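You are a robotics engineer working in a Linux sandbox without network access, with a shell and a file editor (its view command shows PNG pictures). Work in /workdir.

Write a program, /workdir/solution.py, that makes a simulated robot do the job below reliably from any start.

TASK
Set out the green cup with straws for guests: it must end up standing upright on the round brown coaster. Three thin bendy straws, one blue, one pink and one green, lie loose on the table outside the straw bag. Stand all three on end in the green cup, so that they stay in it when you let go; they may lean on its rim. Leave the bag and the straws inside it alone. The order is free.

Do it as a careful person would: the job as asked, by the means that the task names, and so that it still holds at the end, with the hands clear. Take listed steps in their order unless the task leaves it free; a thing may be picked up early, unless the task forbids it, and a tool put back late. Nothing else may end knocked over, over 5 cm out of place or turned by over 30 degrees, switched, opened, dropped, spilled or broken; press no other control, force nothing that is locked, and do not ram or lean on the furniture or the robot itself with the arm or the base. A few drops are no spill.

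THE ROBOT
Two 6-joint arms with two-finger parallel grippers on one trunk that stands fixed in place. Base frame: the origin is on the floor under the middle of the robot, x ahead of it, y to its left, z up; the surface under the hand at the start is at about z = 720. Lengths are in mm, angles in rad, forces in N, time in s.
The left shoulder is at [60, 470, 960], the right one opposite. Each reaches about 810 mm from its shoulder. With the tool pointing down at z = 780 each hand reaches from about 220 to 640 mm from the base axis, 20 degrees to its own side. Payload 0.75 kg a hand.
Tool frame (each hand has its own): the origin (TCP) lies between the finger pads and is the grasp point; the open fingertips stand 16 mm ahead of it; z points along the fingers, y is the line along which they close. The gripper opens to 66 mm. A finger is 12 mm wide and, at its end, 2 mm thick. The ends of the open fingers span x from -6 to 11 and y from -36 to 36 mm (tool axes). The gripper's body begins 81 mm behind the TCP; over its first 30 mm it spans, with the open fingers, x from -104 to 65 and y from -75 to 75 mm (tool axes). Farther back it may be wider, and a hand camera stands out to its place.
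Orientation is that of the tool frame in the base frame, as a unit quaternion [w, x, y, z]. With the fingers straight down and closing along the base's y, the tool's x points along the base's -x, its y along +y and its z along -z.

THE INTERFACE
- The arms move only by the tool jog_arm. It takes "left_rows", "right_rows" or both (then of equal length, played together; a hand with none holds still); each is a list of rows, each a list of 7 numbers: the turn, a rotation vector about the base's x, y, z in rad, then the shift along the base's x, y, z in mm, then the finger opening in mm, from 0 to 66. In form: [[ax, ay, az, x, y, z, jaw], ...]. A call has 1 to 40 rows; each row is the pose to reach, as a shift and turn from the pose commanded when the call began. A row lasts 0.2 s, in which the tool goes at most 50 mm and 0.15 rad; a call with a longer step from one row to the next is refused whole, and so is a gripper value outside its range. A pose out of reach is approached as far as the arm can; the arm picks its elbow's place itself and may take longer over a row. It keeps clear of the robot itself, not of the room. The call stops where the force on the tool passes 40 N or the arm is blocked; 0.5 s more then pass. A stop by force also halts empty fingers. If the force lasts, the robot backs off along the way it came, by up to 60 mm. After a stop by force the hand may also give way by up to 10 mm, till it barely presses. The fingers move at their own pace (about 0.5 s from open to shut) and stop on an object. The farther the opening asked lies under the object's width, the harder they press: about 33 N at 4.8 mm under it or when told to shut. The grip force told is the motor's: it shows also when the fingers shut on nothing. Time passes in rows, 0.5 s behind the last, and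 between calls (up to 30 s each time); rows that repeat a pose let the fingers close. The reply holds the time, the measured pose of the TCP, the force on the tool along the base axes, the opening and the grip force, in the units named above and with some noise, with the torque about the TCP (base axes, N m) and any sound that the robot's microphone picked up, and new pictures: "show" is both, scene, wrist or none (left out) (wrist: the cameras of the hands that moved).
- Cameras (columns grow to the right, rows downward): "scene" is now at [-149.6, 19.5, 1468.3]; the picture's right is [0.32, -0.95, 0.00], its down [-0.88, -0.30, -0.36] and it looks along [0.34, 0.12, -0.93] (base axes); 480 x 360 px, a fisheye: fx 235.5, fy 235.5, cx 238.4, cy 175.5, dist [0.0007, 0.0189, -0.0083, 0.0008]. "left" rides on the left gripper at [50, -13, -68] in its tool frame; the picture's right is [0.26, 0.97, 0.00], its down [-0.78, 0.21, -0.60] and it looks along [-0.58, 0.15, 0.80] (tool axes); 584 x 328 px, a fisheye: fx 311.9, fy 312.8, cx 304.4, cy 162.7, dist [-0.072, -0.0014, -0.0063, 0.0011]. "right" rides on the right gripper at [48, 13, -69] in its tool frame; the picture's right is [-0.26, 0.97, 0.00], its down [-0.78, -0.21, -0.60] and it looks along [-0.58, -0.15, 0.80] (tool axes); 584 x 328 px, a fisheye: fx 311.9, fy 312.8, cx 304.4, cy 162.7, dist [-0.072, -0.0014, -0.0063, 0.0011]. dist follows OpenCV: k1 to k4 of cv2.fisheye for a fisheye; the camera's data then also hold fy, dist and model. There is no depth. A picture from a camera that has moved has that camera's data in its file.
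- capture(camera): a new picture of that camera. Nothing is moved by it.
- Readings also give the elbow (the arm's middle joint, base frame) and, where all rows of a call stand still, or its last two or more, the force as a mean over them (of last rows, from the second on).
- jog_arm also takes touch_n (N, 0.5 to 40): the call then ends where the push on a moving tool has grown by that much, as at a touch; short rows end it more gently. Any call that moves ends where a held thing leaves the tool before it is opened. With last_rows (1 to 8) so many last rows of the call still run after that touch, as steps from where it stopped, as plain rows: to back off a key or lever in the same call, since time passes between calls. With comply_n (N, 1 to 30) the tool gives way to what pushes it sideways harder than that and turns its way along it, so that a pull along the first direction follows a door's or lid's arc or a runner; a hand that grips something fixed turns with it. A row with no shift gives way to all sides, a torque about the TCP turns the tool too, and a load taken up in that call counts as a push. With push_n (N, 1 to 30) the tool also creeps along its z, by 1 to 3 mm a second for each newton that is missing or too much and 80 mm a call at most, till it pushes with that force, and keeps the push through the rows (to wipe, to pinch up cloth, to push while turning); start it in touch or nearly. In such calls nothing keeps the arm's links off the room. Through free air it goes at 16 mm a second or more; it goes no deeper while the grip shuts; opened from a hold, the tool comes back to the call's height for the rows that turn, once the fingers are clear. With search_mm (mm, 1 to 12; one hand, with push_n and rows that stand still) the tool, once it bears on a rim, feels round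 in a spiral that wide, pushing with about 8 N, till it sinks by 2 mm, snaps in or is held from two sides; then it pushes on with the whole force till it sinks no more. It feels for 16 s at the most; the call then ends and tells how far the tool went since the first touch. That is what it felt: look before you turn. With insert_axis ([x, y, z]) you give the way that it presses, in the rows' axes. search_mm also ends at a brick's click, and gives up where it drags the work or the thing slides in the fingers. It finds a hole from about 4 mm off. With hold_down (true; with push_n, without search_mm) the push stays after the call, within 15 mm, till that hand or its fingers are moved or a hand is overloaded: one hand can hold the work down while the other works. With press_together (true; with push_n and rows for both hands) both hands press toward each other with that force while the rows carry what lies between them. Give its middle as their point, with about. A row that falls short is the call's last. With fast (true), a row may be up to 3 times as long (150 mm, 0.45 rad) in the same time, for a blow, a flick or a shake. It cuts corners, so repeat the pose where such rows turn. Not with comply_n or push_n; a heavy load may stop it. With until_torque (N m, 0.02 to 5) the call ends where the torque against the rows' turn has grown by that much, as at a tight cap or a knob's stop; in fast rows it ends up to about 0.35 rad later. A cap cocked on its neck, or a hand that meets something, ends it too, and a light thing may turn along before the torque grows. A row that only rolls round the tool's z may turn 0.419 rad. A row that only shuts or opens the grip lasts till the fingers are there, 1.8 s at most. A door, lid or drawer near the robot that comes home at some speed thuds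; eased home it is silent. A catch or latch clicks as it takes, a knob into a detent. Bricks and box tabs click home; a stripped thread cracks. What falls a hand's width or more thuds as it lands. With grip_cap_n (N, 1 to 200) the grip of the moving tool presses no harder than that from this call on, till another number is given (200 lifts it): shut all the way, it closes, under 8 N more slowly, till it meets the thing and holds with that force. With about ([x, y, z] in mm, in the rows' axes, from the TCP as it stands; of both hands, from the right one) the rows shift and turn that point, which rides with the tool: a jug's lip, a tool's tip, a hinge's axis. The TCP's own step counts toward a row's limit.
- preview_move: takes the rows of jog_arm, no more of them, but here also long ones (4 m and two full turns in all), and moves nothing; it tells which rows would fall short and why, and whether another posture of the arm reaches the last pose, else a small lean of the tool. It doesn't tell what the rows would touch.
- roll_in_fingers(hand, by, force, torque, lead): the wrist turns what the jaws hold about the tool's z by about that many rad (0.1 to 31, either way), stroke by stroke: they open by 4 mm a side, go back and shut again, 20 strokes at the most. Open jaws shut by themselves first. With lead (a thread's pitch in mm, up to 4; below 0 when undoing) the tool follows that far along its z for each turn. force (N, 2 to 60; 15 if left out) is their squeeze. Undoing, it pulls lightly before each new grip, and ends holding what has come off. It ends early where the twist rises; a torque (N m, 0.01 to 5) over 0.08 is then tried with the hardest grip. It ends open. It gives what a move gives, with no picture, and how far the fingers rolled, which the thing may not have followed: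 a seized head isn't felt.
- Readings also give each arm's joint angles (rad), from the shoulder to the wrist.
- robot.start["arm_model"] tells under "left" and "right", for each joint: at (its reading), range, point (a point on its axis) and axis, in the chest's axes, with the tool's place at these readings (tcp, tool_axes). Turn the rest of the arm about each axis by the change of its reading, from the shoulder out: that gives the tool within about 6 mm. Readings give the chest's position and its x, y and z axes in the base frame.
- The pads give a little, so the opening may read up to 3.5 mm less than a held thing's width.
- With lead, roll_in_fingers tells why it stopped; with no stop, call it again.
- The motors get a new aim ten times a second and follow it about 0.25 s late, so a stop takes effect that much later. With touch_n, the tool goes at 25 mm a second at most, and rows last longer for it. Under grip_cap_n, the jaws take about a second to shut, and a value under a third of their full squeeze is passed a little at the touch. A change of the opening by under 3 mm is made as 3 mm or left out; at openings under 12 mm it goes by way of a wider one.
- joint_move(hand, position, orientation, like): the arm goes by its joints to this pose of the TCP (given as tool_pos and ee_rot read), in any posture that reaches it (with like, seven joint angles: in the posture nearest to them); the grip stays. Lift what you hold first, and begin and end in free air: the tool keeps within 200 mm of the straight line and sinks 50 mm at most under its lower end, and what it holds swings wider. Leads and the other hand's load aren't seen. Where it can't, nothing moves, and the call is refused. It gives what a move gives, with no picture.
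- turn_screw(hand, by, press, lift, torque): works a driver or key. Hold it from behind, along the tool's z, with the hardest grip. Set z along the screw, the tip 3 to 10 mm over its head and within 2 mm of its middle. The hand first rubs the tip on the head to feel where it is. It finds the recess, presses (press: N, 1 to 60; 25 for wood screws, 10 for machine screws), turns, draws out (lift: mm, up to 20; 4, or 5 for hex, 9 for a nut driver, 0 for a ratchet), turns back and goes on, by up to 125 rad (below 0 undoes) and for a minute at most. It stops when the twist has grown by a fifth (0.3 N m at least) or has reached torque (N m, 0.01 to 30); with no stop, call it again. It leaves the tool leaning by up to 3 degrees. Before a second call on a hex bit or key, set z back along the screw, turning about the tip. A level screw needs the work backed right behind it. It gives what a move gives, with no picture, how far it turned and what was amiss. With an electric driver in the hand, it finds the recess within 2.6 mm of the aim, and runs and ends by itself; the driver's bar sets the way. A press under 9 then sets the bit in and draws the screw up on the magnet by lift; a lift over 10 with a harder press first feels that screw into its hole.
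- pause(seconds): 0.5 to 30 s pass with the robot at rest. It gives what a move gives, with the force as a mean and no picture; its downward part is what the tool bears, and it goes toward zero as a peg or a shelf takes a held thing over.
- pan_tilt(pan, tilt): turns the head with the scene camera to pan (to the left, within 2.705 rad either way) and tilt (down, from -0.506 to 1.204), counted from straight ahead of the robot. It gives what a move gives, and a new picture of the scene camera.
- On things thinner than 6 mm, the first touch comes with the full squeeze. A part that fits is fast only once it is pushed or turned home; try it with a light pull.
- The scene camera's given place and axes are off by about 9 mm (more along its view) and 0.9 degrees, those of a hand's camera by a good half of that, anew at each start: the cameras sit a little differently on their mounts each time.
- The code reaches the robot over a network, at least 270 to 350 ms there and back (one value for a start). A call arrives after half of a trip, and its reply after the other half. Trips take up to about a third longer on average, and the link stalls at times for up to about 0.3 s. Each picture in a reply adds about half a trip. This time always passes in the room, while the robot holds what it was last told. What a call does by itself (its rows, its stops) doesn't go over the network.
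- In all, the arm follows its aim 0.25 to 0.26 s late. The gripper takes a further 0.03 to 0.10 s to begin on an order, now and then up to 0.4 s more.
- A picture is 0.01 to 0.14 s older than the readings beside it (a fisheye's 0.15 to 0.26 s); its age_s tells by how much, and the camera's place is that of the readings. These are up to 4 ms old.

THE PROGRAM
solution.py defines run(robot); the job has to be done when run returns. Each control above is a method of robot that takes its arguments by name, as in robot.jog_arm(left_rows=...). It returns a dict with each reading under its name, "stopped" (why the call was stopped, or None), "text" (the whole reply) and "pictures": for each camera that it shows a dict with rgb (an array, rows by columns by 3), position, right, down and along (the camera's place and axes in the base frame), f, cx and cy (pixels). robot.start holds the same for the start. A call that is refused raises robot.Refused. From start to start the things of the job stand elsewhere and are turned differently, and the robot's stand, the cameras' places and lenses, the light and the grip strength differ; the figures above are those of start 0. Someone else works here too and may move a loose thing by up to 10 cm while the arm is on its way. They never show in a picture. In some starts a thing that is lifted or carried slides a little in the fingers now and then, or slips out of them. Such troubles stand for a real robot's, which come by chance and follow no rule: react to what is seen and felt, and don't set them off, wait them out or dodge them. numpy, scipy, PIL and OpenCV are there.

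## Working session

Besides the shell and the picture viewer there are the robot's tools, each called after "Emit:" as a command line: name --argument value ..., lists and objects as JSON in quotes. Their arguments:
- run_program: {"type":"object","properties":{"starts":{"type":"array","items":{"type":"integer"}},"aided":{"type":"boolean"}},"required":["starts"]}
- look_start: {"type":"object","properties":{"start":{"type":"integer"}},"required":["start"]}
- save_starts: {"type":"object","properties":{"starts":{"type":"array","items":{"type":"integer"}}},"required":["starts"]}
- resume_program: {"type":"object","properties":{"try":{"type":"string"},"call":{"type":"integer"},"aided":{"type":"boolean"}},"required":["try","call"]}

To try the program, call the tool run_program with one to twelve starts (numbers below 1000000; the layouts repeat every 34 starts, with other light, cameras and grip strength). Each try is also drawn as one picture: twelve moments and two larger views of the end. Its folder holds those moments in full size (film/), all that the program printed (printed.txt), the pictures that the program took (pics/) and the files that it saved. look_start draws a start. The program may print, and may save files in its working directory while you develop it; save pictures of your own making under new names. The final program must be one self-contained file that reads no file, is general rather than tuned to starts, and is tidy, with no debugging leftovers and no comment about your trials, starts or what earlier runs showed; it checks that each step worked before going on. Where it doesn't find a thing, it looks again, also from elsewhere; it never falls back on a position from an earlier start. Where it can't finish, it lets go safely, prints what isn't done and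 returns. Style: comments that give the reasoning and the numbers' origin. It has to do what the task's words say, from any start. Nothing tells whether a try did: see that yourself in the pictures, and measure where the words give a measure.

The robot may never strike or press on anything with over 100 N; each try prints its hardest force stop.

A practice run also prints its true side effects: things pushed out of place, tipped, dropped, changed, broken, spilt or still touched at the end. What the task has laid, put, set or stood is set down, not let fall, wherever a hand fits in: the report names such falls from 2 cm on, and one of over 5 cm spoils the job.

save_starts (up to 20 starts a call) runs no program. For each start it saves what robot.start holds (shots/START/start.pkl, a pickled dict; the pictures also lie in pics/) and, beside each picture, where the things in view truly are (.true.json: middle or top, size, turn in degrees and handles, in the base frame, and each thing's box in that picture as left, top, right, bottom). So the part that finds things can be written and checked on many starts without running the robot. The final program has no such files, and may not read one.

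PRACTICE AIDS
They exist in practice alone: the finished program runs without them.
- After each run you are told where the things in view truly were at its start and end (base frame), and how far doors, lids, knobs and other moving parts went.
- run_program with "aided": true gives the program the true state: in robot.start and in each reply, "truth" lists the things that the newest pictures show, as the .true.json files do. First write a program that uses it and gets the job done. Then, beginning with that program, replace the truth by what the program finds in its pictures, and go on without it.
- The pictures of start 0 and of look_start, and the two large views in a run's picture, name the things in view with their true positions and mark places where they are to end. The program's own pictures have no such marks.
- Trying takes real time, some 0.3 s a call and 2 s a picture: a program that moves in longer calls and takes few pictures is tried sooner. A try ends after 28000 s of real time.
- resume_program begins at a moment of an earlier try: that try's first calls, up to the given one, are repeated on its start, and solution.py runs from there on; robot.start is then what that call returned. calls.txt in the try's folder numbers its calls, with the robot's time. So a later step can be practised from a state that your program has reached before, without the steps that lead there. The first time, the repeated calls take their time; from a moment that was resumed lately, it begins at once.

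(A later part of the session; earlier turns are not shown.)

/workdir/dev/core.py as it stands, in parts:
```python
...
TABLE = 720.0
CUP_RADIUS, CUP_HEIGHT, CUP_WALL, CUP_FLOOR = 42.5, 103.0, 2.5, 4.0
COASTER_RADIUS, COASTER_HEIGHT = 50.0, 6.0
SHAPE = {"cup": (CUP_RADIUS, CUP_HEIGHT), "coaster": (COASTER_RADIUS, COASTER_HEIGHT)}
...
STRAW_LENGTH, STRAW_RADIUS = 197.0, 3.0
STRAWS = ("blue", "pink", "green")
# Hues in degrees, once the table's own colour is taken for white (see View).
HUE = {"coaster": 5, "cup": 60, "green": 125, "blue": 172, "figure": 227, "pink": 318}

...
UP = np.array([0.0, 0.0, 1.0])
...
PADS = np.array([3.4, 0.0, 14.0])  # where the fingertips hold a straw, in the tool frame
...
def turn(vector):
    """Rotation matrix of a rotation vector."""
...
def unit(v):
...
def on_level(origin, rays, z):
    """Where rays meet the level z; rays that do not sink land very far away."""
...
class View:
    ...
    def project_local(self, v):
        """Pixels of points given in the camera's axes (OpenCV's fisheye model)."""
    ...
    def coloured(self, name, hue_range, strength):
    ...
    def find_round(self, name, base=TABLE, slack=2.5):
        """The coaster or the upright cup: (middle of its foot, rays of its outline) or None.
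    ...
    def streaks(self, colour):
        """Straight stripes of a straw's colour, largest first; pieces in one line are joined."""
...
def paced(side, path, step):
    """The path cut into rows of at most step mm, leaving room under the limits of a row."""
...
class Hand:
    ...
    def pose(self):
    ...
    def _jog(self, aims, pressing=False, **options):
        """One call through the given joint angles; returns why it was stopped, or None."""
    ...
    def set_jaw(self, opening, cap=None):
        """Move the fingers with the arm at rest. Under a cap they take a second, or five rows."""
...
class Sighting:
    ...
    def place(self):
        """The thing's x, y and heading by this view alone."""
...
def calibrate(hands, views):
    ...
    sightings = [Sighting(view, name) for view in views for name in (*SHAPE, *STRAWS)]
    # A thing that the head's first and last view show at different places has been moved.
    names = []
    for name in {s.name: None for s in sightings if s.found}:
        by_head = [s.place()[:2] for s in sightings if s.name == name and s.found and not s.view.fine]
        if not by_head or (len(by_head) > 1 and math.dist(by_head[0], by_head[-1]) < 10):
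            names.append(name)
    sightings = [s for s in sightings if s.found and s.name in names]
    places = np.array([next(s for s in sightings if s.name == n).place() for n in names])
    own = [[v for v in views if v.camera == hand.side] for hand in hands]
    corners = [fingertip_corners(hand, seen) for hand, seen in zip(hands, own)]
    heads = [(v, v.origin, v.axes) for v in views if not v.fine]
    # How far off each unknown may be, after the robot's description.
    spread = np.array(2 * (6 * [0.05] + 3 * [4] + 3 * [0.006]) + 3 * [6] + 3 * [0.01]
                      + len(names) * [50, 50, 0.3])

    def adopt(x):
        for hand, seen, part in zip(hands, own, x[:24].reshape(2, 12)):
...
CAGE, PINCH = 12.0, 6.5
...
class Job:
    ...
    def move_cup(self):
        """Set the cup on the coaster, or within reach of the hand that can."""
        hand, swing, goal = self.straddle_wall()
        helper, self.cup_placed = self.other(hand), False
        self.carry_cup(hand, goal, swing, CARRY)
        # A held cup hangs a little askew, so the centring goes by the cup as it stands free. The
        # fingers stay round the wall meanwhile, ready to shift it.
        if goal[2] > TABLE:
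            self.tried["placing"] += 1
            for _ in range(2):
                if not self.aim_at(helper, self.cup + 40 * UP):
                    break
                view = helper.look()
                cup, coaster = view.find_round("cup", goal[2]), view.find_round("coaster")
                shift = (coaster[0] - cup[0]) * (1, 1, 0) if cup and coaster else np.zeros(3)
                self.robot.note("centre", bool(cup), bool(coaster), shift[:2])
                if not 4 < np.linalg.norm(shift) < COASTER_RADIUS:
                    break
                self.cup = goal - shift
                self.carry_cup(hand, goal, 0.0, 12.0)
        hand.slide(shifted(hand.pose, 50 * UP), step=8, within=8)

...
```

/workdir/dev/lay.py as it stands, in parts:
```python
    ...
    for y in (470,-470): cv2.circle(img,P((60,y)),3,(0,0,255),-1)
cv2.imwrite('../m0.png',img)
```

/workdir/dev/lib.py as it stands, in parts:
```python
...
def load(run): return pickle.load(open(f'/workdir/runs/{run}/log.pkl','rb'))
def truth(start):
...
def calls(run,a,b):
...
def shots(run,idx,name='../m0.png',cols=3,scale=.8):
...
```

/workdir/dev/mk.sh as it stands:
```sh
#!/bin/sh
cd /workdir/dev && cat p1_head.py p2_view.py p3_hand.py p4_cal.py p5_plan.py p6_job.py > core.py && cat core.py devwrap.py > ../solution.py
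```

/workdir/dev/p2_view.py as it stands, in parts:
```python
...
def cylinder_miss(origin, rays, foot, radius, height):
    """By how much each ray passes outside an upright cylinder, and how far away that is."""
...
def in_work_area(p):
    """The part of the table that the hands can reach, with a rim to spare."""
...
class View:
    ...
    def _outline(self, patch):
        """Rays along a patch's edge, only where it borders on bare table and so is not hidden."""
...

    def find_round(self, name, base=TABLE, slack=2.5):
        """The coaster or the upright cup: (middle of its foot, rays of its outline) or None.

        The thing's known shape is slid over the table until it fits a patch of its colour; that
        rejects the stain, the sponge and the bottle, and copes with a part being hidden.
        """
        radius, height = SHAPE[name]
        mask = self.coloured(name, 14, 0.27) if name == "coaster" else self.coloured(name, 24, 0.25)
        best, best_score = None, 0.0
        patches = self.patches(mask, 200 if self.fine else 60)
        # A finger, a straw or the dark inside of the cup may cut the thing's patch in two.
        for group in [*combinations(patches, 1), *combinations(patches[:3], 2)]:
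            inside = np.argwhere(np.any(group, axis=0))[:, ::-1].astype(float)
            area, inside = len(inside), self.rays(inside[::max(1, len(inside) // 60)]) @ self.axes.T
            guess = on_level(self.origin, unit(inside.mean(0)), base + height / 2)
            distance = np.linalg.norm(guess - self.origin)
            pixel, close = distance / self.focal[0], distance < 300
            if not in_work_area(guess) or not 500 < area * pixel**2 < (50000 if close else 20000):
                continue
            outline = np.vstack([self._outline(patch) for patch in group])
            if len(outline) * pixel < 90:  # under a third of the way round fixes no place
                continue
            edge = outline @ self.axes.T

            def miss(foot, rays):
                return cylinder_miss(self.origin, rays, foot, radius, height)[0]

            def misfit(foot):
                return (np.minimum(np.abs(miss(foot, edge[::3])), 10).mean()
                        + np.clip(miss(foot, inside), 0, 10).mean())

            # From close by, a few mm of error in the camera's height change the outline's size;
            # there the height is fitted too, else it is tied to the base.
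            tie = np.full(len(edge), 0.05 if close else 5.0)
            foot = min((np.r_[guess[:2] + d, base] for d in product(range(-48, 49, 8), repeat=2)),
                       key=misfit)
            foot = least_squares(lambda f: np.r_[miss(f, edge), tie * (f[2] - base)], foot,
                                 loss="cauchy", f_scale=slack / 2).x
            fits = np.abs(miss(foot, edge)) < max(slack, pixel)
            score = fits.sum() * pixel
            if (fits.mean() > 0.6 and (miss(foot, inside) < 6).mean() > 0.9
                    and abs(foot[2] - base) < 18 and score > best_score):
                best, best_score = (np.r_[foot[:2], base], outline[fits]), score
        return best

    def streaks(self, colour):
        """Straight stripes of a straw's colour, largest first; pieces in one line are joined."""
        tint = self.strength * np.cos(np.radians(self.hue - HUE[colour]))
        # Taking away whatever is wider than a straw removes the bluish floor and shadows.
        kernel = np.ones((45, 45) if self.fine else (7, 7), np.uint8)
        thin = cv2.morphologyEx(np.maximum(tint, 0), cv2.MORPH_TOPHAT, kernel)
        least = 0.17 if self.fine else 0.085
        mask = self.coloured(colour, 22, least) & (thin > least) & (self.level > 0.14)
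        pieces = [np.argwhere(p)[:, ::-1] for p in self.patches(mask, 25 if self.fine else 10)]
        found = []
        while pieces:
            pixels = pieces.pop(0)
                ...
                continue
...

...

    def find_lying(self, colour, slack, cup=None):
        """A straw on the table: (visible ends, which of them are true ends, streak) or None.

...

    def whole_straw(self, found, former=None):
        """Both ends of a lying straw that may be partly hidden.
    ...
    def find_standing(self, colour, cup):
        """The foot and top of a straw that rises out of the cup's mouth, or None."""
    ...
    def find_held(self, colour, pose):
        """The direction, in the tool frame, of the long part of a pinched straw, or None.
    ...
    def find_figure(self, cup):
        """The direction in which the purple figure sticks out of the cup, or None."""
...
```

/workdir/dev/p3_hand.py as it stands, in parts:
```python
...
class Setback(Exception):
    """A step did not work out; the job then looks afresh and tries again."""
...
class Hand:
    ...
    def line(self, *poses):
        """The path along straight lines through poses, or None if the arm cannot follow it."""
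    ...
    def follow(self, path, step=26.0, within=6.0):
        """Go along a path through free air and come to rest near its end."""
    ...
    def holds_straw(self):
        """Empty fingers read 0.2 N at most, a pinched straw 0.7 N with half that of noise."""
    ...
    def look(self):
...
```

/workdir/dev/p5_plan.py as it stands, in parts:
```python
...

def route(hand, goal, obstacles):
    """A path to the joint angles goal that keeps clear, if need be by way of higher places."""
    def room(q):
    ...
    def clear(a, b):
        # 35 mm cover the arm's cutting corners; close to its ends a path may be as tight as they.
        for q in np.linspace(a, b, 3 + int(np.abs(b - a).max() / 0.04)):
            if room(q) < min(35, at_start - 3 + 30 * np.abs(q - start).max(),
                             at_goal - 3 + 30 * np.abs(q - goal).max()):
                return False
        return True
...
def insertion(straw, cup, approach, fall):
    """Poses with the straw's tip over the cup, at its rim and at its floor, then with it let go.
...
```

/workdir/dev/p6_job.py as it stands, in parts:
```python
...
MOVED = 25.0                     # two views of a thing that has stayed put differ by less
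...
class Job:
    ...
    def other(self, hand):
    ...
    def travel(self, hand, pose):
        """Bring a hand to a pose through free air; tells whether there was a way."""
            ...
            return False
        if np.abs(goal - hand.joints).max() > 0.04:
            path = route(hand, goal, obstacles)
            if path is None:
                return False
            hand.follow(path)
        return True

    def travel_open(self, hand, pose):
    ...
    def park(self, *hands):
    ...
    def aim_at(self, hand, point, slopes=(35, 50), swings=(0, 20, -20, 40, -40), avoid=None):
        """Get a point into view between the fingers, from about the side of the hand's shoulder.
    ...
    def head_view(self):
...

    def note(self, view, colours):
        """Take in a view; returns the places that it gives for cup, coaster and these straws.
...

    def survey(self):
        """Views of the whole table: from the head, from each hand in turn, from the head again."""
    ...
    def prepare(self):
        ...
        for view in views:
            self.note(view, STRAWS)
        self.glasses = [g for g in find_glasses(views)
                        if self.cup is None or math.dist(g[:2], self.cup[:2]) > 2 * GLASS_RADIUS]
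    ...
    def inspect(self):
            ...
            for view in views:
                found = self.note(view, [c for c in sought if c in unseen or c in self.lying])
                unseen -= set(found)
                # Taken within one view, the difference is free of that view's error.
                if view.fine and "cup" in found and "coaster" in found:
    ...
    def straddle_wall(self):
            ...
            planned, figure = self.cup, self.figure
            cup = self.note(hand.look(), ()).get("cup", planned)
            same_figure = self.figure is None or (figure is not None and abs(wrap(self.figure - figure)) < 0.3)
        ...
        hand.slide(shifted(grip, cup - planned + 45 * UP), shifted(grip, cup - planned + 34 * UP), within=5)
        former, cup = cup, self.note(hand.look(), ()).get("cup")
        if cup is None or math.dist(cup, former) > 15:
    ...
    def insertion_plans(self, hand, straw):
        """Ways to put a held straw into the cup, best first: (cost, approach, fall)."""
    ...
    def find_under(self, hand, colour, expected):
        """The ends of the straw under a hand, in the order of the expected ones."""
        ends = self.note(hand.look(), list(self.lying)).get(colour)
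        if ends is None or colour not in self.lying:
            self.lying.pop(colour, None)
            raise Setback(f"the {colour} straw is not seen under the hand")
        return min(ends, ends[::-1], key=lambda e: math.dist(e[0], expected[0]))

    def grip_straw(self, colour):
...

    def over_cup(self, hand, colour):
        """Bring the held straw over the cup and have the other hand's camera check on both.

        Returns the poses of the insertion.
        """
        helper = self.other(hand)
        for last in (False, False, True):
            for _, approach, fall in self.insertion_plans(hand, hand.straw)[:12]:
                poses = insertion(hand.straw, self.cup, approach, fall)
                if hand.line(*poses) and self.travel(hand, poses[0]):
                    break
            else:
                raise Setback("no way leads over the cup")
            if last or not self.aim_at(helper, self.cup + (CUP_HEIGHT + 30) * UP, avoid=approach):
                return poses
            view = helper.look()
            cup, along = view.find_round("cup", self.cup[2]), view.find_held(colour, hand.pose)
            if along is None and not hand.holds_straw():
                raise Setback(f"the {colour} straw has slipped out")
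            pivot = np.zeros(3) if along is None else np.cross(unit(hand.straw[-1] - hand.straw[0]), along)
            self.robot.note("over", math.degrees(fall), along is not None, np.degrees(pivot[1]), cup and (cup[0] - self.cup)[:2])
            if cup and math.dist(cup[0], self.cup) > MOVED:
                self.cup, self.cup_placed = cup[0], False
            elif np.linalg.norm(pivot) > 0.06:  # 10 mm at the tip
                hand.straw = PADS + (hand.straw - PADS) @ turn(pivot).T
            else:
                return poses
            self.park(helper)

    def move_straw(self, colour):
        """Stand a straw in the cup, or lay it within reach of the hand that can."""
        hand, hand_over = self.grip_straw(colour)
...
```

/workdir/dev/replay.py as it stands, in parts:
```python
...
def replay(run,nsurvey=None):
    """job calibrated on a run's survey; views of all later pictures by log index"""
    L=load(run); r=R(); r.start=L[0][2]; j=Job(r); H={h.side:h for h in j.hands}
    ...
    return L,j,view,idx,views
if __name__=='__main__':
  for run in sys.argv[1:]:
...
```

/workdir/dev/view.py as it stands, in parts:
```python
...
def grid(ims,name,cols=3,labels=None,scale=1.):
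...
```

```bash
cd /workdir/dev; python3 notes.py 029 brief; python3 notes.py 029_start9; python3 notes.py 029_start18 pinch inspect;  python3 notes.py 029_start37 rim inspect centre
```

```text
start11 centre [5, 6] off [7, 7, 7, 7] touch [0, 1, 1] roll [0, 0, 0] rub 0 w [6.2, 6.2, 6.2] piv [0, -1, 0]
start14 centre [14, 4] off [8, 8, 8, 7] touch [1, 1, 1] roll [0, 0, 0] rub 0 w [6.2, 6.4, 6.7] piv [0, -1, 1]
start15 centre [10, 4] off [117, 4, 4, 5, 4] touch [1, 2, 2] roll [0, -4, 0] rub 0 w [6.2, 6.2, 6.2] piv [1, 0, 0]
start18 centre [5, 4] off [4, 4, 4, 4, 4] touch [0, 2, 1] roll [0, 4, -4] rub 1 w [6.2, 6.2, 6.2] piv [0, 1, 0]
start21 centre [0, 0] off [11, 9, 9, 9, 8] touch [-1, -1, -3] roll [0, 0, 0] rub 0 w [6.2, 6.2, 6.2] piv [0, 1, 1]
start23 centre [14, 5] off [2, 2, 2, 2] touch [0, 3, 2] roll [0, 0, -4] rub 0 w [6.6, 6.4, 6.3] piv [0, 0, -1]
start24 centre [6, 1] off [1, 1, 1, 2] touch [0, 0, 1] roll [0, 0, 0] rub 2 w [6.3, 6.3, 6.3] piv [0, 1, 0]
start35 centre [8, 2] off [4, 4, 4, 3] touch [0, 0, 0] roll [0, 0, 0] rub 0 w [6.2, 6.2, 6.2] piv [0, 1, 1]
start37 centre [10, 9] off [134, 6, 5, 6, 5] touch [3, 0, 0] roll [0, 0, 0] rub 1 w [6.3, 6.3, 6.3] piv [0, 0, 1]
start40 centre [4, 2] off [2, 2, 3, 3] touch [0, 0, 0] roll [0, 0, 0] rub 0 w [6.2, 6.2, 6.2] piv [0, 1, 1]
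start8 centre [3] off [3, 2, 2, 2] touch [0, 0, 1] roll [0, 0, 0, -4] rub 0 w [6.2, 6.2, 6.5] piv [0, 0, 0]
start9 centre [10, 3] off [3, 3, 4, 3, 4, 3] touch [1, 2, 1, 1, 0] roll [0, 0, 0, 0, 0] rub 0 w [6.3, 6.2, 6.3, 6.3, 6.2] piv [0, 1, 0, 1]
029_start9
  63 rim l [-3.2  4.5] [ 0.1 -3.3] [ 1.7 -0.2  0.4]
  73 down 5.4 [-0.8 -3.3  3. ]
  78 centre True True [-6.4  7.4]
  89 down 6.3 [-0.6 -1.5  1. ]
  93 centre True True [ 1.8 -2.4]
  104 inspect 3.0 2 [ 490.6 -108.7] 0 3
  115 pinch green r 25 [0. 0.]  [ 0.  -0.3]
  118 touch 1.0
  130 held 0.6 1.1 6.3 0.9
  139 over 30.0 True 0.4 [ 2.3 -2.6]
  157 inspect 3.2 2 [ 490.5 -108.8] 1 2
  168 pinch pink r 25 [15.  0.]  [ 0.  -0.1]
  171 touch 1.5
  182 held 0.6 2.0 6.2 1.0
  191 over 0.0 True 0.8 [1.1 0.1]
  208 inspect 3.6 2 [ 490.6 -108.7] 2 1
  218 pinch blue l 25 [30.  0.]  [-0.1 -0.7]
  221 touch 0.5
  234 held 1.5 -3.1 6.3 0.3
  251 inspect 3.4 2 [ 490.7 -108.5] 2 1
  261 pinch blue l 25 [30.  0.]  [0.8 0.5]
  264 touch 0.6
  275 held 0.8 2.7 6.3 0.8
  286 over -60.0 True 0.3 None
  313 inspect 4.1 2 [ 490.9 -108.9] 2 1
  324 pinch blue l 25 [0. 0.]  [-0.4 -0.5]
  327 touch -0.5
  337 held 0.0 -0.1 6.2 0.7
  347 over -150.0 True 0.7 [1.3 0.7]
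  365 inspect 3.1 2 [ 490.9 -108.9] 3 0
029_start18
  104 inspect 4.4 2 [488.9  53.8] 0 3
  115 pinch blue l 25 [0. 0.]  [-0.3 -0.2]
  157 inspect 4.3 2 [488.7  53.8] 1 2
  168 pinch green l 25 [15.  4.]  [-0.3  3.2]
  207 inspect 4.5 2 [488.   53.8] 2 1
  225 inspect 3.6 2 [488.  54.] 2 1
  236 pinch pink l 25 [30. -4.]  [ 0.2 -0. ]
  285 inspect 3.8 2 [488.8  54.1] 3 0
029_start37
  71 inspect 133.7 0 [647.7 195.9] 0 3
  85 rim l [-5.5  2.3] [ 1.1 -2.1] [ 0.5  0.7 -0.4]
  105 centre True True [-8.4  6. ]
  117 centre True True [6.6 5.6]
  142 inspect 5.6 2 [598.1  71.5] 0 3
  210 inspect 5.5 2 [597.9  71.3] 1 2
  259 inspect 5.9 2 [597.9  72. ] 2 1
  314 inspect 5.1 2 [598.  72.] 3 0
```

```bash
cd /workdir/dev; cat > q.py <<'E'
exec(open('/workdir/dev/lib.py').read())
calls('029_start9',233,252); calls('029_start9',284,314)
L=load('029_start9')
for i in range(233,314):
    if L[i][0]=='jog_arm' and L[i][2]['stopped']: print(i,L[i][2]['text'][:400])
shots('029_start9',[i for i,x in enumerate(L) if x[0]=='capture' and (235<i<251 or 283<i<313) and x[1]['camera']!='scene'],cols=3,scale=.8)
E
python3 q.py; cat ../runs/029_start9/printed.txt
```

```text
233 l 1 [0.  0.  0.  6.5] {} -> 440.9 [533.8, 135.4, 740.4] F [-6.9, 2.1, 4.8] w 6.3 0.3 
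234 note held
235 l 9 [-0.5 23.8 51.9  6.5] {} -> 443.5 [529.8, 159.8, 772.3] F [16.7, -8.0, -8.8] w 6.3 0.7 
236 l 4 [ -1.3   1.5 -36.4   6.5] {} -> 446.5 [529.7, 160.3, 756.1] F [-13.7, 5.9, 6.0] w 6.3 0.6 
237 l 5 [ 0.  0.  0. 22.] {'grip_cap_n': 200.0} -> 448.6 [530.5, 160.5, 756.1] F [-11.0, 5.0, 4.3] w 22.3 0.0 
238 l 8 [ 2.9 -2.7 72.9 22. ] {} -> 451.1 [529.7, 161.0, 805.4] F [-1.9, -0.7, -9.0] w 22.3 0.0 
239 r 5 [ 0.  0.  0. 66.] {'grip_cap_n': 200.0} -> 453.0 [301.2, -433.0, 1036.5] F [2.0, 0.1, -0.1] w 66.0 0.0 
240 l 33 [-179.4  -84.4  179.6   22. ] {} -> 460.6 [362.7, 71.3, 994.7] F [10.3, -11.2, -2.0] w 22.3 0.0 
241 l 9 [-10.6   2.   -8.2  22. ] {} -> 463.2 [350.2, 75.4, 987.4] F [11.1, -11.8, 0.7] w 22.3 0.0 
242 l 1 [ 0.  0.  0. 66.] {} -> 465.0 [350.0, 75.4, 987.6] F [9.4, -11.0, 0.2] w 66.0 0.1 
243 r 11 [  7.5 170.4 -53.9  66. ] {} -> 468.2 [309.4, -264.0, 986.2] F [0.6, -0.2, 5.9] w 66.0 0.0 
244 r 4 [ 1.3  0.4 13.2 66. ] {} -> 469.9 [308.7, -263.5, 986.9] F [2.7, 2.4, -5.6] w 66.0 0.1 
245 r 4 [ 1.2 -0.4  6.1 66. ] {} -> 471.6 [310.8, -263.8, 993.3] F [2.8, 1.4, -6.6] w 66.0 0.0 
246 pause {'seconds': 0.5}
247 capture {'camera': 'left'}
248 pause {'seconds': 0.5}
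249 capture {'camera': 'right'}
250 capture {'camera': 'scene'}
251 note inspect
284 pause {'seconds': 0.5}
285 capture {'camera': 'right'}
286 note over
287 l 16 [  -8.2   18.4 -115.     6.5] {} -> 546.8 [494.1, 222.7, 928.5] F [3.3, -0.2, 6.4] w 6.2 1.1 
288 l 2 [-0.  -0.  -8.4  6.5] {} -> 548.0 [493.7, 223.0, 919.3] F [2.3, -1.1, 6.3] w 6.2 0.6 
289 l 2 [-0.  -0.  -8.4  6.5] {} -> 549.3 [495.0, 222.7, 911.2] F [2.2, -1.1, 6.6] w 6.2 0.4 
290 l 2 [-0.  -0.  -6.2  6.5] {} -> 550.6 [495.0, 222.9, 905.2] F [2.1, 0.3, 6.4] w 6.2 0.8 
291 l 2 [-0.  -0.  -1.8  6.5] {} -> 551.8 [494.9, 222.8, 903.0] F [1.2, -0.2, 5.8] w 6.2 0.4 
292 l 1 [ 0.  0.  0. 22.] {} -> 553.1 [495.1, 222.4, 902.9] F [2.9, -1.4, 6.2] w 22.2 0.0 
293 l 9 [-0.7 34.3 62.7 22. ] {} -> 555.9 [492.2, 257.2, 944.5] F [-1.0, -1.8, -8.9] w 22.2 0.0 
294 l 32 [-231.2  102.    28.7   22. ] {} -> 563.1 [265.3, 358.6, 993.3] F [10.8, -4.5, 2.0] w 22.2 0.0 
295 l 6 [ -0.9  -0.4 -12.4  22. ] {} -> 565.2 [262.7, 359.4, 980.6] F [10.1, -3.3, 5.1] w 22.2 0.0 
296 l 1 [ 0.  0.  0. 66.] {} -> 567.0 [262.4, 359.3, 980.4] F [7.1, -4.6, 2.4] w 66.0 0.1 
297 r 3 [ -0.   -0.1 -24.9  66. ] {} -> 568.5 [351.9, 51.2, 987.8] F [15.3, 30.4, 7.2] w 66.0 0.1 
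298 pause {'seconds': 0.5}
299 capture {'camera': 'left'}
300 pause {'seconds': 0.5}
301 capture {'camera': 'right'}
302 capture {'camera': 'scene'}
303 r 16 [  89.4 -343.    58.1   66. ] {} -> 577.2 [443.5, -289.5, 1059.7] F [13.9, 6.1, 4.1] w 66.0 0.1 
304 r 5 [  0.6  -1.9 -11.2  66. ] {} -> 579.1 [443.8, -293.9, 1048.4] F [12.7, 4.0, 1.9] w 66.0 0.1 
305 l 15 [ 222.9 -242.4    0.4   66. ] {} -> 583.0 [485.7, 118.7, 976.7] F [-19.0, 12.1, -4.3] w 66.0 0.1 
306 l 6 [ 0.5  0.2 17.1 66. ] {} -> 585.0 [487.8, 118.1, 979.7] F [10.2, -5.5, 0.1] w 66.0 0.1 
307 l 5 [-2.4  0.7  8.7 66. ] {} -> 586.9 [486.5, 118.6, 984.9] F [22.8, -14.4, 3.4] w 66.0 0.1 
308 pause {'seconds': 0.5}
309 capture {'camera': 'right'}
310 pause {'seconds': 0.5}
311 capture {'camera': 'left'}
312 capture {'camera': 'scene'}
313 note inspect
Setback: there is no room to lay the blue straw down
Done.
```

View /workdir/m0.png

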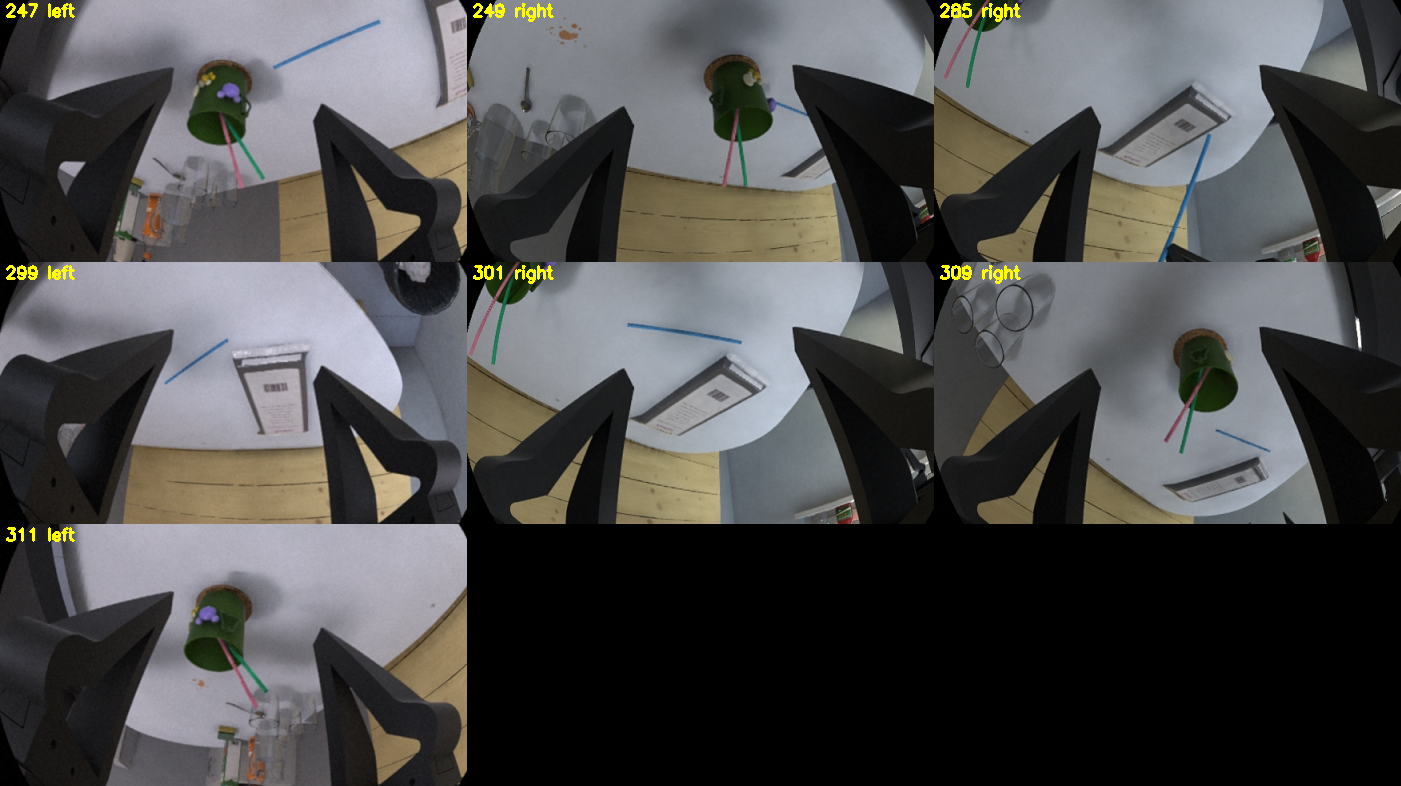

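```bash
cd /workdir/dev; cat > q.py <<'E'
exec(open('/workdir/dev/replay.py').read().split("if __name__")[0])
L,j,view,idx,views=replay('029_start9')
ims=[];lab=[]
for i in [i for i in idx if 208<i<220 or 251<i<262]:
    v=view(i); print(i,[(f[0],len(f[1])) if f else None for f in (v.find_round('cup',726),v.find_round('cup'),v.find_round('coaster'))])
    f=v.find_round('cup')
    m=v.coloured('cup',24,.25); im=L[i][2]['pictures'][v.camera]['rgb'].copy(); im[m>0]=(0,255,0)
    if f:
        for x,y in v.project_local(f[1]).astype(int): im[max(0,y-1):y+1,max(0,x-1):x+1]=(255,0,0)
    ims.append(im); lab.append(str(i))
L,j,view,idx,views=replay('029_start18')
for i in [i for i in idx if 207<i<219]:
    v=view(i); ims.append(L[i][2]['pictures'][v.camera]['rgb']); lab.append(str(i))
    for s in v.streaks('pink'):
        e=on_level(v.origin,s.ends@v.axes.T,723); print(i,e[:,:2].ravel(),round(math.dist(*e)),s.beyond,round(s.width*np.linalg.norm(e-v.origin,axis=1).mean(),1))
grid(ims,'../m0.png',3,lab,.8)
E
python3 q.py
```

```text
213 [None, None, None]
217 [None, None, None]
256 [(array([ 488.86, -113.95,  726.  ]), 130), None, (array([ 491.98, -113.1 ,  720.  ]), 82)]
260 [(array([469.48, 257.64, 726.  ]), 98), (array([469.48, 257.64, 720.  ]), 98), None]
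212 [255.94  86.76 247.52  51.93] 36 ['table', 'hidden'] 5.9
```

View /workdir/m0.png

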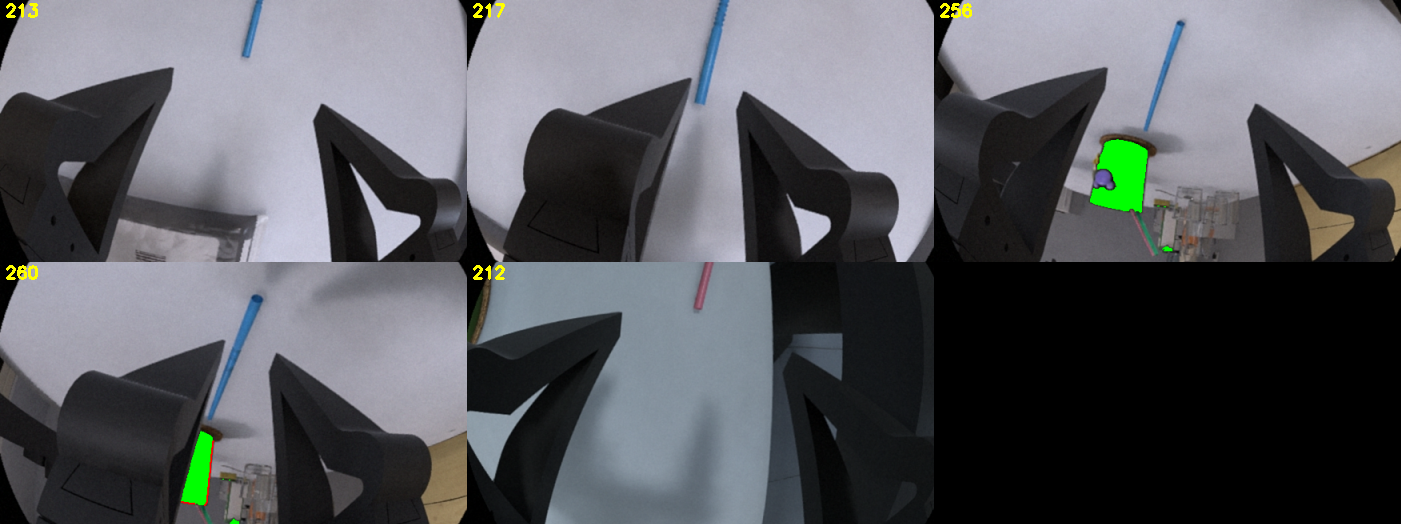

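```bash
cd /workdir/dev; python3 - <<'E'
def sub(f,a,b,n=1):
    s=open(f).read(); assert s.count(a)==n,(f,a,s.count(a)); open(f,'w').write(s.replace(a,b))
s=open('p2_view.py').read()
a=s.index('    def find_round('); b=s.index('    def streaks(')
s=s[:a]+'''    def find_round(self, name, base=TABLE, slack=2.5):
        """The coaster or the upright cup: (middle of its foot, rays of its outline) or None.

        The thing's known shape is slid over the table until it fits a patch of its colour; that
        rejects the stain, the sponge and the bottle, and copes with a part being hidden.
        """
        mask = self.coloured(name, 14, 0.27) if name == "coaster" else self.coloured(name, 24, 0.25)
        patches = self.patches(mask, 200 if self.fine else 60)
        # A finger, a straw or the dark inside of the cup may cut the thing's patch in two.
        groups = [*combinations(patches, 1), *combinations(patches[:3], 2)]
        fits = [fit for group in groups if (fit := self._fit_round(group, *SHAPE[name], base, slack))]
        return max(fits, key=lambda fit: fit[0])[1:] if fits else None

    def _fit_round(self, patches, radius, height, base, slack):
        """An upright cylinder fitted to patches: (length that fits, foot, outline) or None."""
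        inside = np.argwhere(np.any(patches, axis=0))[:, ::-1].astype(float)
        area, inside = len(inside), self.rays(inside[::max(1, len(inside) // 60)]) @ self.axes.T
        guess = on_level(self.origin, unit(inside.mean(0)), base + height / 2)
        distance = np.linalg.norm(guess - self.origin)
        pixel, close = distance / self.focal[0], distance < 300
        if (self.origin[2] < base + height + 15 or not in_work_area(guess)
                or not 500 < area * pixel**2 < (50000 if close else 20000)):
            return None
        outline = np.vstack([self._outline(patch) for patch in patches])
        if len(outline) * pixel < 90:  # under a third of the way round fixes no place
            return None
        edge = outline @ self.axes.T

        def miss(foot, rays):
            return cylinder_miss(self.origin, rays, foot, radius, height)[0]

        def misfit(foot):
            return (np.minimum(np.abs(miss(foot, edge[::3])), 10).mean()
                    + np.clip(miss(foot, inside), 0, 10).mean())

        # From close by, a few mm of error in the camera's height change the outline's size; there
        # the height is fitted too, else it is tied to the base.
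        tie = np.full(len(edge), 0.05 if close else 5.0)
        foot = min((np.r_[guess[:2] + d, base] for d in product(range(-48, 49, 8), repeat=2)), key=misfit)
        foot = least_squares(lambda f: np.r_[miss(f, edge), tie * (f[2] - base)], foot,
                             loss="cauchy", f_scale=slack / 2).x
        fits = np.abs(miss(foot, edge)) < max(slack, pixel)
        if fits.mean() < 0.6 or (miss(foot, inside) < 6).mean() < 0.9 or abs(foot[2] - base) > 18:
            return None
        # One straight side alone fits anywhere along the line of sight: the outline has to face
        # different ways, at least as much as an arc of 50 degrees does.
        facing = np.stack([miss(foot + d, edge[fits]) - miss(foot, edge[fits]) for d in np.eye(3)[:2]])
        if np.linalg.eigvalsh(facing @ facing.T / fits.sum())[0] < 0.06:
            return None
        return fits.sum() * pixel, np.r_[foot[:2], base], outline[fits]

'''+s[b:]
a=s.index('    def find_lying('); b=s.index('    def whole_straw(')
s=s[:a]+'''    def find_lying(self, colour, slack=15, former=None, cup=None):
        """A straw on the table: (visible ends, which of them are true ends, streak) or None.

        Near its former place, a straw is recognised on weaker evidence. Given a cup that it may be
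        standing in, what points into the cup's mouth is left out.
        """
        for streak in self.streaks(colour):
            rays = streak.ends @ self.axes.T
            if cup is not None:
                mouth = cup + CUP_HEIGHT * UP - self.origin
                if (abs(mouth @ self.axes @ streak.normal) < CUP_RADIUS + 10
                        and np.linalg.norm(np.cross(mouth, rays), axis=1).max() < 0.75 * STRAW_LENGTH):
                    continue
            ends = on_level(self.origin, rays, TABLE + STRAW_RADIUS)
            width = streak.width * np.linalg.norm(ends - self.origin, axis=1).mean()
            true = [b == "table" for b in streak.beyond]
            near = former is not None and math.dist(ends.mean(0), former.mean(0)) < 0.6 * STRAW_LENGTH
            shortest, off = (20, 35) if near else (40, slack)
            if (in_work_area(ends.mean(0)) and 3 < width < (14 if self.fine else 20)
                    and (STRAW_LENGTH - off if all(true) else shortest) < math.dist(*ends) < STRAW_LENGTH + off):
                return ends, true, streak
        return None

'''+s[b:]
open('p2_view.py','w').write(s)

s=open('p6_job.py').read()
a=s.index('    def note(self, view'); b=s.index('    def survey(self):')
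s=s[:a]+'''    def note_round(self, view):
        """Take in where a view shows cup and coaster; returns those places by name.

        The head's camera stands still and so places them best; a hand's slanting view only tells
        when they have moved.
        """
        found = {}
        if coaster := view.find_round("coaster"):
            found["coaster"] = coaster[0]
            if self.coaster is None or not view.fine or math.dist(coaster[0], self.coaster) > MOVED:
                self.coaster = coaster[0]
        cup = view.find_round("cup", TABLE + COASTER_HEIGHT)
        if not cup or self.coaster is None or math.dist(cup[0], self.coaster) > COASTER_RADIUS:
            cup = view.find_round("cup")
        if cup:
            found["cup"] = cup[0]
            if self.cup is None or math.dist(cup[0], self.cup) > MOVED:
                self.cup, self.figure, self.cup_placed = cup[0], None, False
            elif not view.fine:
                self.cup = cup[0]
            if view.fine and (figure := view.find_figure(cup[0])) is not None:
                self.figure = figure
        return found

    def note_straws(self, view, colours, cup=None):
        """Take in which of these straws a view shows; cup is where the same view shows the cup."""
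        found = set()
        for colour in colours:
            former = self.lying.get(colour)
            holder = None if former is not None else self.cup if cup is None else cup
            if cup is not None and view.fine and (ends := view.find_standing(colour, cup)) is not None:
                self.standing[colour] = ends - cup + self.cup
                self.lying.pop(colour, None)
                found.add(colour)
            elif lying := view.find_lying(colour, former=former, cup=holder):
                self.lying[colour] = view.whole_straw(lying, former)
                self.standing.pop(colour, None)
                found.add(colour)
        return found

'''+s[b:]
open('p6_job.py','w').write(s)
sub('p6_job.py','''            self.note(view, STRAWS)
''','''            self.note_straws(view, STRAWS, self.note_round(view).get("cup"))
''')
sub('p6_job.py','''                found = self.note(view, [c for c in sought if c in unseen or c in self.lying])
                unseen -= set(found)
''','''                found = self.note_round(view)
                # Seen standing once, a straw stands, whatever its top looks like from elsewhere.
                colours = [c for c in sought if c in unseen or c in self.lying]
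                unseen -= {*found, *self.note_straws(view, colours, found.get("cup"))}
''')
sub('p6_job.py','self.note(hand.look(), ()).get("cup", planned)','self.note_round(hand.look()).get("cup", planned)')
sub('p6_job.py','self.note(hand.look(), ()).get("cup")','self.note_round(hand.look()).get("cup")')
sub('p6_job.py','''        ends = self.note(hand.look(), list(self.lying)).get(colour)
        if ends is None or colour not in self.lying:
            self.lying.pop(colour, None)
            raise Setback(f"the {colour} straw is not seen under the hand")
        return min(ends, ends[::-1], key=lambda e: math.dist(e[0], expected[0]))
''','''        if colour not in self.note_straws(hand.look(), list(self.lying)):
            del self.lying[colour]
            raise Setback(f"the {colour} straw is not seen under the hand")
        return min(self.lying[colour], self.lying[colour][::-1], key=lambda e: math.dist(e[0], expected[0]))
''')
s=open('p6_job.py').read()
a=s.index('    def over_cup('); b=s.index('    def move_straw(')
s=s[:a]+'''    def over_cup(self, hand, colour):
        """Bring the held straw over the cup and have the other hand's camera check on both.

        Returns the poses of the insertion.
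        """
        helper = self.other(hand)
        for _ in range(4):
            for _, approach, fall in self.insertion_plans(hand, hand.straw)[:12]:
                poses = insertion(hand.straw, self.cup, approach, fall)
                if hand.line(*poses) and self.travel(hand, poses[0]):
                    break
            else:
                raise Setback("no way leads over the cup")
            planned, cup, along = self.cup, None, None
            if self.aim_at(helper, self.cup + (CUP_HEIGHT + 30) * UP, avoid=approach):
                view = helper.look()
                cup, along = self.note_round(view).get("cup"), view.find_held(colour, hand.pose)
            if cup is None and "cup" not in self.note_round(self.head_view()):
                raise Setback("the cup is not seen under the straw")
            if along is None and not hand.holds_straw():
                raise Setback(f"the {colour} straw has slipped out")
            pivot = np.zeros(3) if along is None else np.cross(unit(hand.straw[-1] - hand.straw[0]), along)
            self.robot.note("over", math.degrees(fall), along is not None, np.degrees(pivot[1]), cup if cup is None else (cup - planned)[:2])
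            if np.linalg.norm(pivot) > 0.06:  # 10 mm at the tip
                hand.straw = PADS + (hand.straw - PADS) @ turn(pivot).T
            elif math.dist(self.cup, planned) < 10:
                return poses
            self.park(helper)
        raise Setback(f"the {colour} straw does not come to hang over the cup")

'''+s[b:]
open('p6_job.py','w').write(s)

# route with fall-backs
sub('p5_plan.py','''def route(hand, goal, obstacles):
    """A path to the joint angles goal that keeps clear, if need be by way of higher places."""''','''def route(hand, goal, obstacles, margin):
    """A path to the joint angles goal that keeps a margin, if need be by way of higher places."""''')
sub('p5_plan.py','''        # 35 mm cover the arm's cutting corners; close to its ends a path may be as tight as they.
        for q in np.linspace(a, b, 3 + int(np.abs(b - a).max() / 0.04)):
            if room(q) < min(35, at_start - 3 + 30 * np.abs(q - start).max(),
                             at_goal - 3 + 30 * np.abs(q - goal).max()):
''','''        # Close to its ends, a path may be as tight as they are.
        for q in np.linspace(a, b, 3 + int(np.abs(b - a).max() / 0.04)):
            if room(q) < min(margin, at_start - 3 + margin * np.abs(q - start).max(),
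                             at_goal - 3 + margin * np.abs(q - goal).max()):
''')
sub('p6_job.py','''        if np.abs(goal - hand.joints).max() > 0.04:
            path = route(hand, goal, obstacles)
            if path is None:
                return False
            hand.follow(path)
        return True
''','''        if np.abs(goal - hand.joints).max() < 0.04:
            return True
        # The arm lags by a row and a quarter and so cuts corners: a tight path is taken slowly.
        for margin, step in ((35, 26), (18, 13), (6, 6)):
            if path := route(hand, goal, obstacles, margin):
                hand.follow(path, step)
                return True
        return False
''')
E
./mk.sh; cat > scan.py <<'E'
exec(open('/workdir/dev/replay.py').read().split("if __name__")[0])
import os
for run in sys.argv[1:]:
    L,j,view,idx,views=replay(run); T=truth(int(run.split('start')[1])); out=[]; n=Counter()
    notes=[(i,k) for i,(a,k,r) in enumerate(L) if a=='note' and k[0]=='inspect']
    for i in idx:
        v=view(i)
        places=[T['cup'],T['coaster'][:2]]+[k[-3] for _,k in notes]
        f=v.find_round('cup',723)
        if f:
            n['cup']+=1; d=min(math.dist(f[0][:2],p) for p in places)
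            if d>18: out.append(f'{i}{v.camera[0]}:cup{f[0][:2].round()}')
        f=v.find_round('coaster')
        if f:
            n['co']+=1
            if math.dist(f[0][:2],T['coaster'][:2])>18: out.append(f'{i}{v.camera[0]}:coaster{f[0][:2].round()}')
        cup=next((np.r_[k[-3],726] for a,k in notes if a>i),None)
        for c in STRAWS:
            f=v.find_lying(c,cup=cup if i>60 else None)
            if f:
                n['st']+=1; m=f[0].mean(0)
                d=min(np.linalg.norm((m-p)[:2]-np.clip((m-p)@u,-98,98)*u[:2]) for p,u in T['straws'])
                if d>18: out.append(f'{i}{v.camera[0]}:{c}{m[:2].round()}L{math.dist(*f[0]):.0f}')
    print(run,len(idx),dict(n),*out,flush=True)
E
(python3 scan.py $(ls ../runs | grep -E '^02[78]') > o1.txt 2>&1 &); python3 scan.py $(ls ../runs | grep -E '^029') > o2.txt 2>&1; sleep 45; cat o1.txt o2.txt
```

```text
027_start12 49 {'cup': 35, 'co': 35, 'st': 78} 140l:cup[ 618. -175.]
027_start16 49 {'cup': 38, 'co': 35, 'st': 71}
027_start17 38 {'co': 25, 'st': 59, 'cup': 25}
028_start0 39 {'cup': 26, 'co': 27, 'st': 72} 205s:blue[550. 265.]L58 256s:blue[577. 412.]L73
028_start10 43 {'cup': 30, 'co': 29, 'st': 63} 210s:blue[ 228. -149.]L48
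028_start13 40 {'cup': 28, 'co': 27, 'st': 62}
028_start19 46 {'cup': 34, 'co': 30, 'st': 68} 296s:blue[ 766. -451.]L69
028_start20 43 {'cup': 30, 'co': 27, 'st': 64}
028_start22 45 {'cup': 34, 'co': 31, 'st': 70} 85r:cup[512. -78.]
028_start28 44 {'cup': 30, 'co': 30, 'st': 65} 113l:cup[ 622. -119.]
028_start30 48 {'cup': 33, 'co': 31, 'st': 72}
028_start33 45 {'cup': 37, 'co': 30, 'st': 58} 78r:cup[563. -58.]
028_start4 38 {'cup': 24, 'co': 24, 'st': 55}
028_start5 38 {'cup': 27, 'co': 25, 'st': 61}
028_start7 39 {'cup': 27, 'co': 30, 'st': 61} 104s:coaster[ 730. -560.] 154s:coaster[ 731. -558.] 203s:coaster[ 731. -558.] 255s:coaster[ 730. -560.]
029_start11 39 {'cup': 28, 'co': 26, 'st': 62}
029_start14 39 {'co': 25, 'st': 64, 'cup': 27} 80l:cup[ 620. -114.] 220s:blue[430. 556.]L57 273s:blue[706.  79.]L67
029_start15 44 {'cup': 28, 'co': 31, 'st': 71} 106r:cup[537. -48.]
029_start18 43 {'cup': 28, 'co': 35, 'st': 67}
029_start21 44 {'cup': 32, 'co': 26, 'st': 65}
029_start23 39 {'cup': 24, 'co': 27, 'st': 57} 79r:cup[566.   3.] 166s:blue[ 607. -210.]L59
029_start24 39 {'cup': 26, 'co': 25, 'st': 51}
029_start35 39 {'cup': 27, 'co': 27, 'st': 71} 208s:blue[ 651. -337.]L81 263s:blue[ 645. -339.]L78
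029_start37 43 {'cup': 29, 'co': 25, 'st': 78}
029_start40 39 {'cup': 25, 'co': 29, 'st': 71} 203s:blue[ 218. -507.]L96 259s:blue[456. 598.]L76
029_start8 40 {'cup': 29, 'co': 22, 'st': 59}
029_start9 53 {'cup': 33, 'co': 34, 'st': 71} 299l:blue[507. 183.]L200 301r:blue[505. 181.]L196 302s:blue[503. 190.]L183 312s:blue[506. 184.]L198 319l:blue[507. 182.]L200 323l:blue[507. 181.]L202
```

```bash
cd /workdir/dev; python3 - <<'E'
def sub(f,a,b,n=1):
    s=open(f).read(); assert s.count(a)==n,(f,a,s.count(a)); open(f,'w').write(s.replace(a,b))
sub('p2_view.py','def find_round(self, name, base=TABLE, slack=2.5):','def find_round(self, name, base=TABLE, former=None, slack=2.5):')
sub('p2_view.py','''        fits = [fit for group in groups if (fit := self._fit_round(group, *SHAPE[name], base, slack))]
''','''        fits = [self._fit_round(group, *SHAPE[name], base, slack) for group in groups]
        fits = [fit for fit in fits if fit and (former is None or math.dist(fit[1], former) < STRAY)]
''')
sub('p1_head.py','''STRAWS = ("blue", "pink", "green")
''','''STRAWS = ("blue", "pink", "green")
STRAY = 140.0  # someone may move a thing by 100 mm; what is found much farther off is something else
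''')
sub('p2_view.py','math.dist(ends.mean(0), former.mean(0)) < 0.6 * STRAW_LENGTH','math.dist(ends.mean(0), former.mean(0)) < STRAY')
s=open('p6_job.py').read()
a=s.index('    def note_round(self, view'); b=s.index('    def survey(self):')
s=s[:a]+'''    def note_round(self, view):
        """Take in where a view shows cup and coaster; returns those places by name.

        The head's camera stands still and so places them best, but it is too coarse to tell them
        from other things. A hand's camera finds them, and tells when they have moved.
        """
        found = {}
        if not view.fine and (self.cup is None or self.coaster is None):
            return found
        if coaster := view.find_round("coaster", former=self.coaster):
            found["coaster"] = coaster[0]
            if self.coaster is None or not view.fine or math.dist(coaster[0], self.coaster) > MOVED:
                self.coaster = coaster[0]
        cup = view.find_round("cup", TABLE + COASTER_HEIGHT, self.cup)
        if not cup or self.coaster is None or math.dist(cup[0], self.coaster) > COASTER_RADIUS:
            cup = view.find_round("cup", TABLE, self.cup)
        if cup:
            found["cup"] = cup[0]
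            if self.cup is None or math.dist(cup[0], self.cup) > MOVED:
                self.cup, self.figure, self.cup_placed = cup[0], None, False
            elif not view.fine:
                self.cup = cup[0]
            if view.fine and (figure := view.find_figure(cup[0])) is not None:
                self.figure = figure
        return found

    def note_straws(self, view, colours, cup=None):
        """Take in which of these straws a hand's view shows; cup is where it shows the cup."""
        found = set()
        for colour in colours if view.fine else ():
            former = self.lying.get(colour)
            holder = None if former is not None else self.cup if cup is None else cup
            if cup is not None and (ends := view.find_standing(colour, cup)) is not None:
                self.standing[colour] = ends - cup + self.cup
                self.lying.pop(colour, None)
                found.add(colour)
            elif lying := view.find_lying(colour, former=former, cup=holder):
                self.lying[colour] = view.whole_straw(lying, former)
                self.standing.pop(colour, None)
                found.add(colour)
        return found

'''+s[b:]
open('p6_job.py','w').write(s)
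sub('p6_job.py','cup, coaster = view.find_round("cup", goal[2]), view.find_round("coaster")','cup, coaster = view.find_round("cup", goal[2], goal), view.find_round("coaster", TABLE, goal)')
sub('p4_cal.py','''    places = np.array([next(s for s in sightings if s.name == n).place() for n in names])
''','''    # Each thing starts out at the sighting that agrees best with the others.
    places = [np.array([s.place() for s in sightings if s.name == n]) for n in names]
    places = np.array([p[np.abs(p - np.median(p, axis=0))[:, :2].sum(1).argmin()] for p in places])
''')
E
./mk.sh; cat > e14.py <<'E'
# fault injection: what is injected depends on the start's layout
_carry, _over, _grip = Job.carry_cup, Job.over_cup, Job.grip_straw
FAULT = Counter()
def grip_straw(self, colour):
    hand, over = _grip(self, colour)
    FAULT['grip'] += 1
    if FAULT['grip'] == 1:
        print('INJECT hand-over'); return hand, True
    return hand, over
def over_cup(self, hand, colour):
    FAULT['over'] += 1
    if FAULT['over'] == 2:
        follow = hand.follow
        def broken(path, step=26.0, within=6.0):
            hand.follow = follow
            aims = list(paced(hand.side, [hand.joints, *path], step))
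            hand._jog(aims[:len(aims) // 3][:38]); hand.set_jaw(12); hand.set_jaw(PINCH)
            print('INJECT drop at', hand.pose[0].round()); raise Setback('dropped')
        hand.follow = broken
    return _over(self, hand, colour)
Job.grip_straw, Job.over_cup = grip_straw, over_cup
E
cat core.py e14.py devwrap.py > ../solution.py; python3 replay.py 028_start7 | head -3
```

```text
028_start7
s   -2  10   -3   7 |l    -      -4   6 |l   -0   9    -    |l    -       -    |l    -      -3   6 |l    -      -3   7 |l   -3   8   -3   6 |r   -3  13   -4   5 |r    -       -    |r   -3  13   -3   5 |r   -1  19   -1   7 |r    -      -3   5 |r   -2  12   -3   4 |s   -2  10   -3   7 |
```

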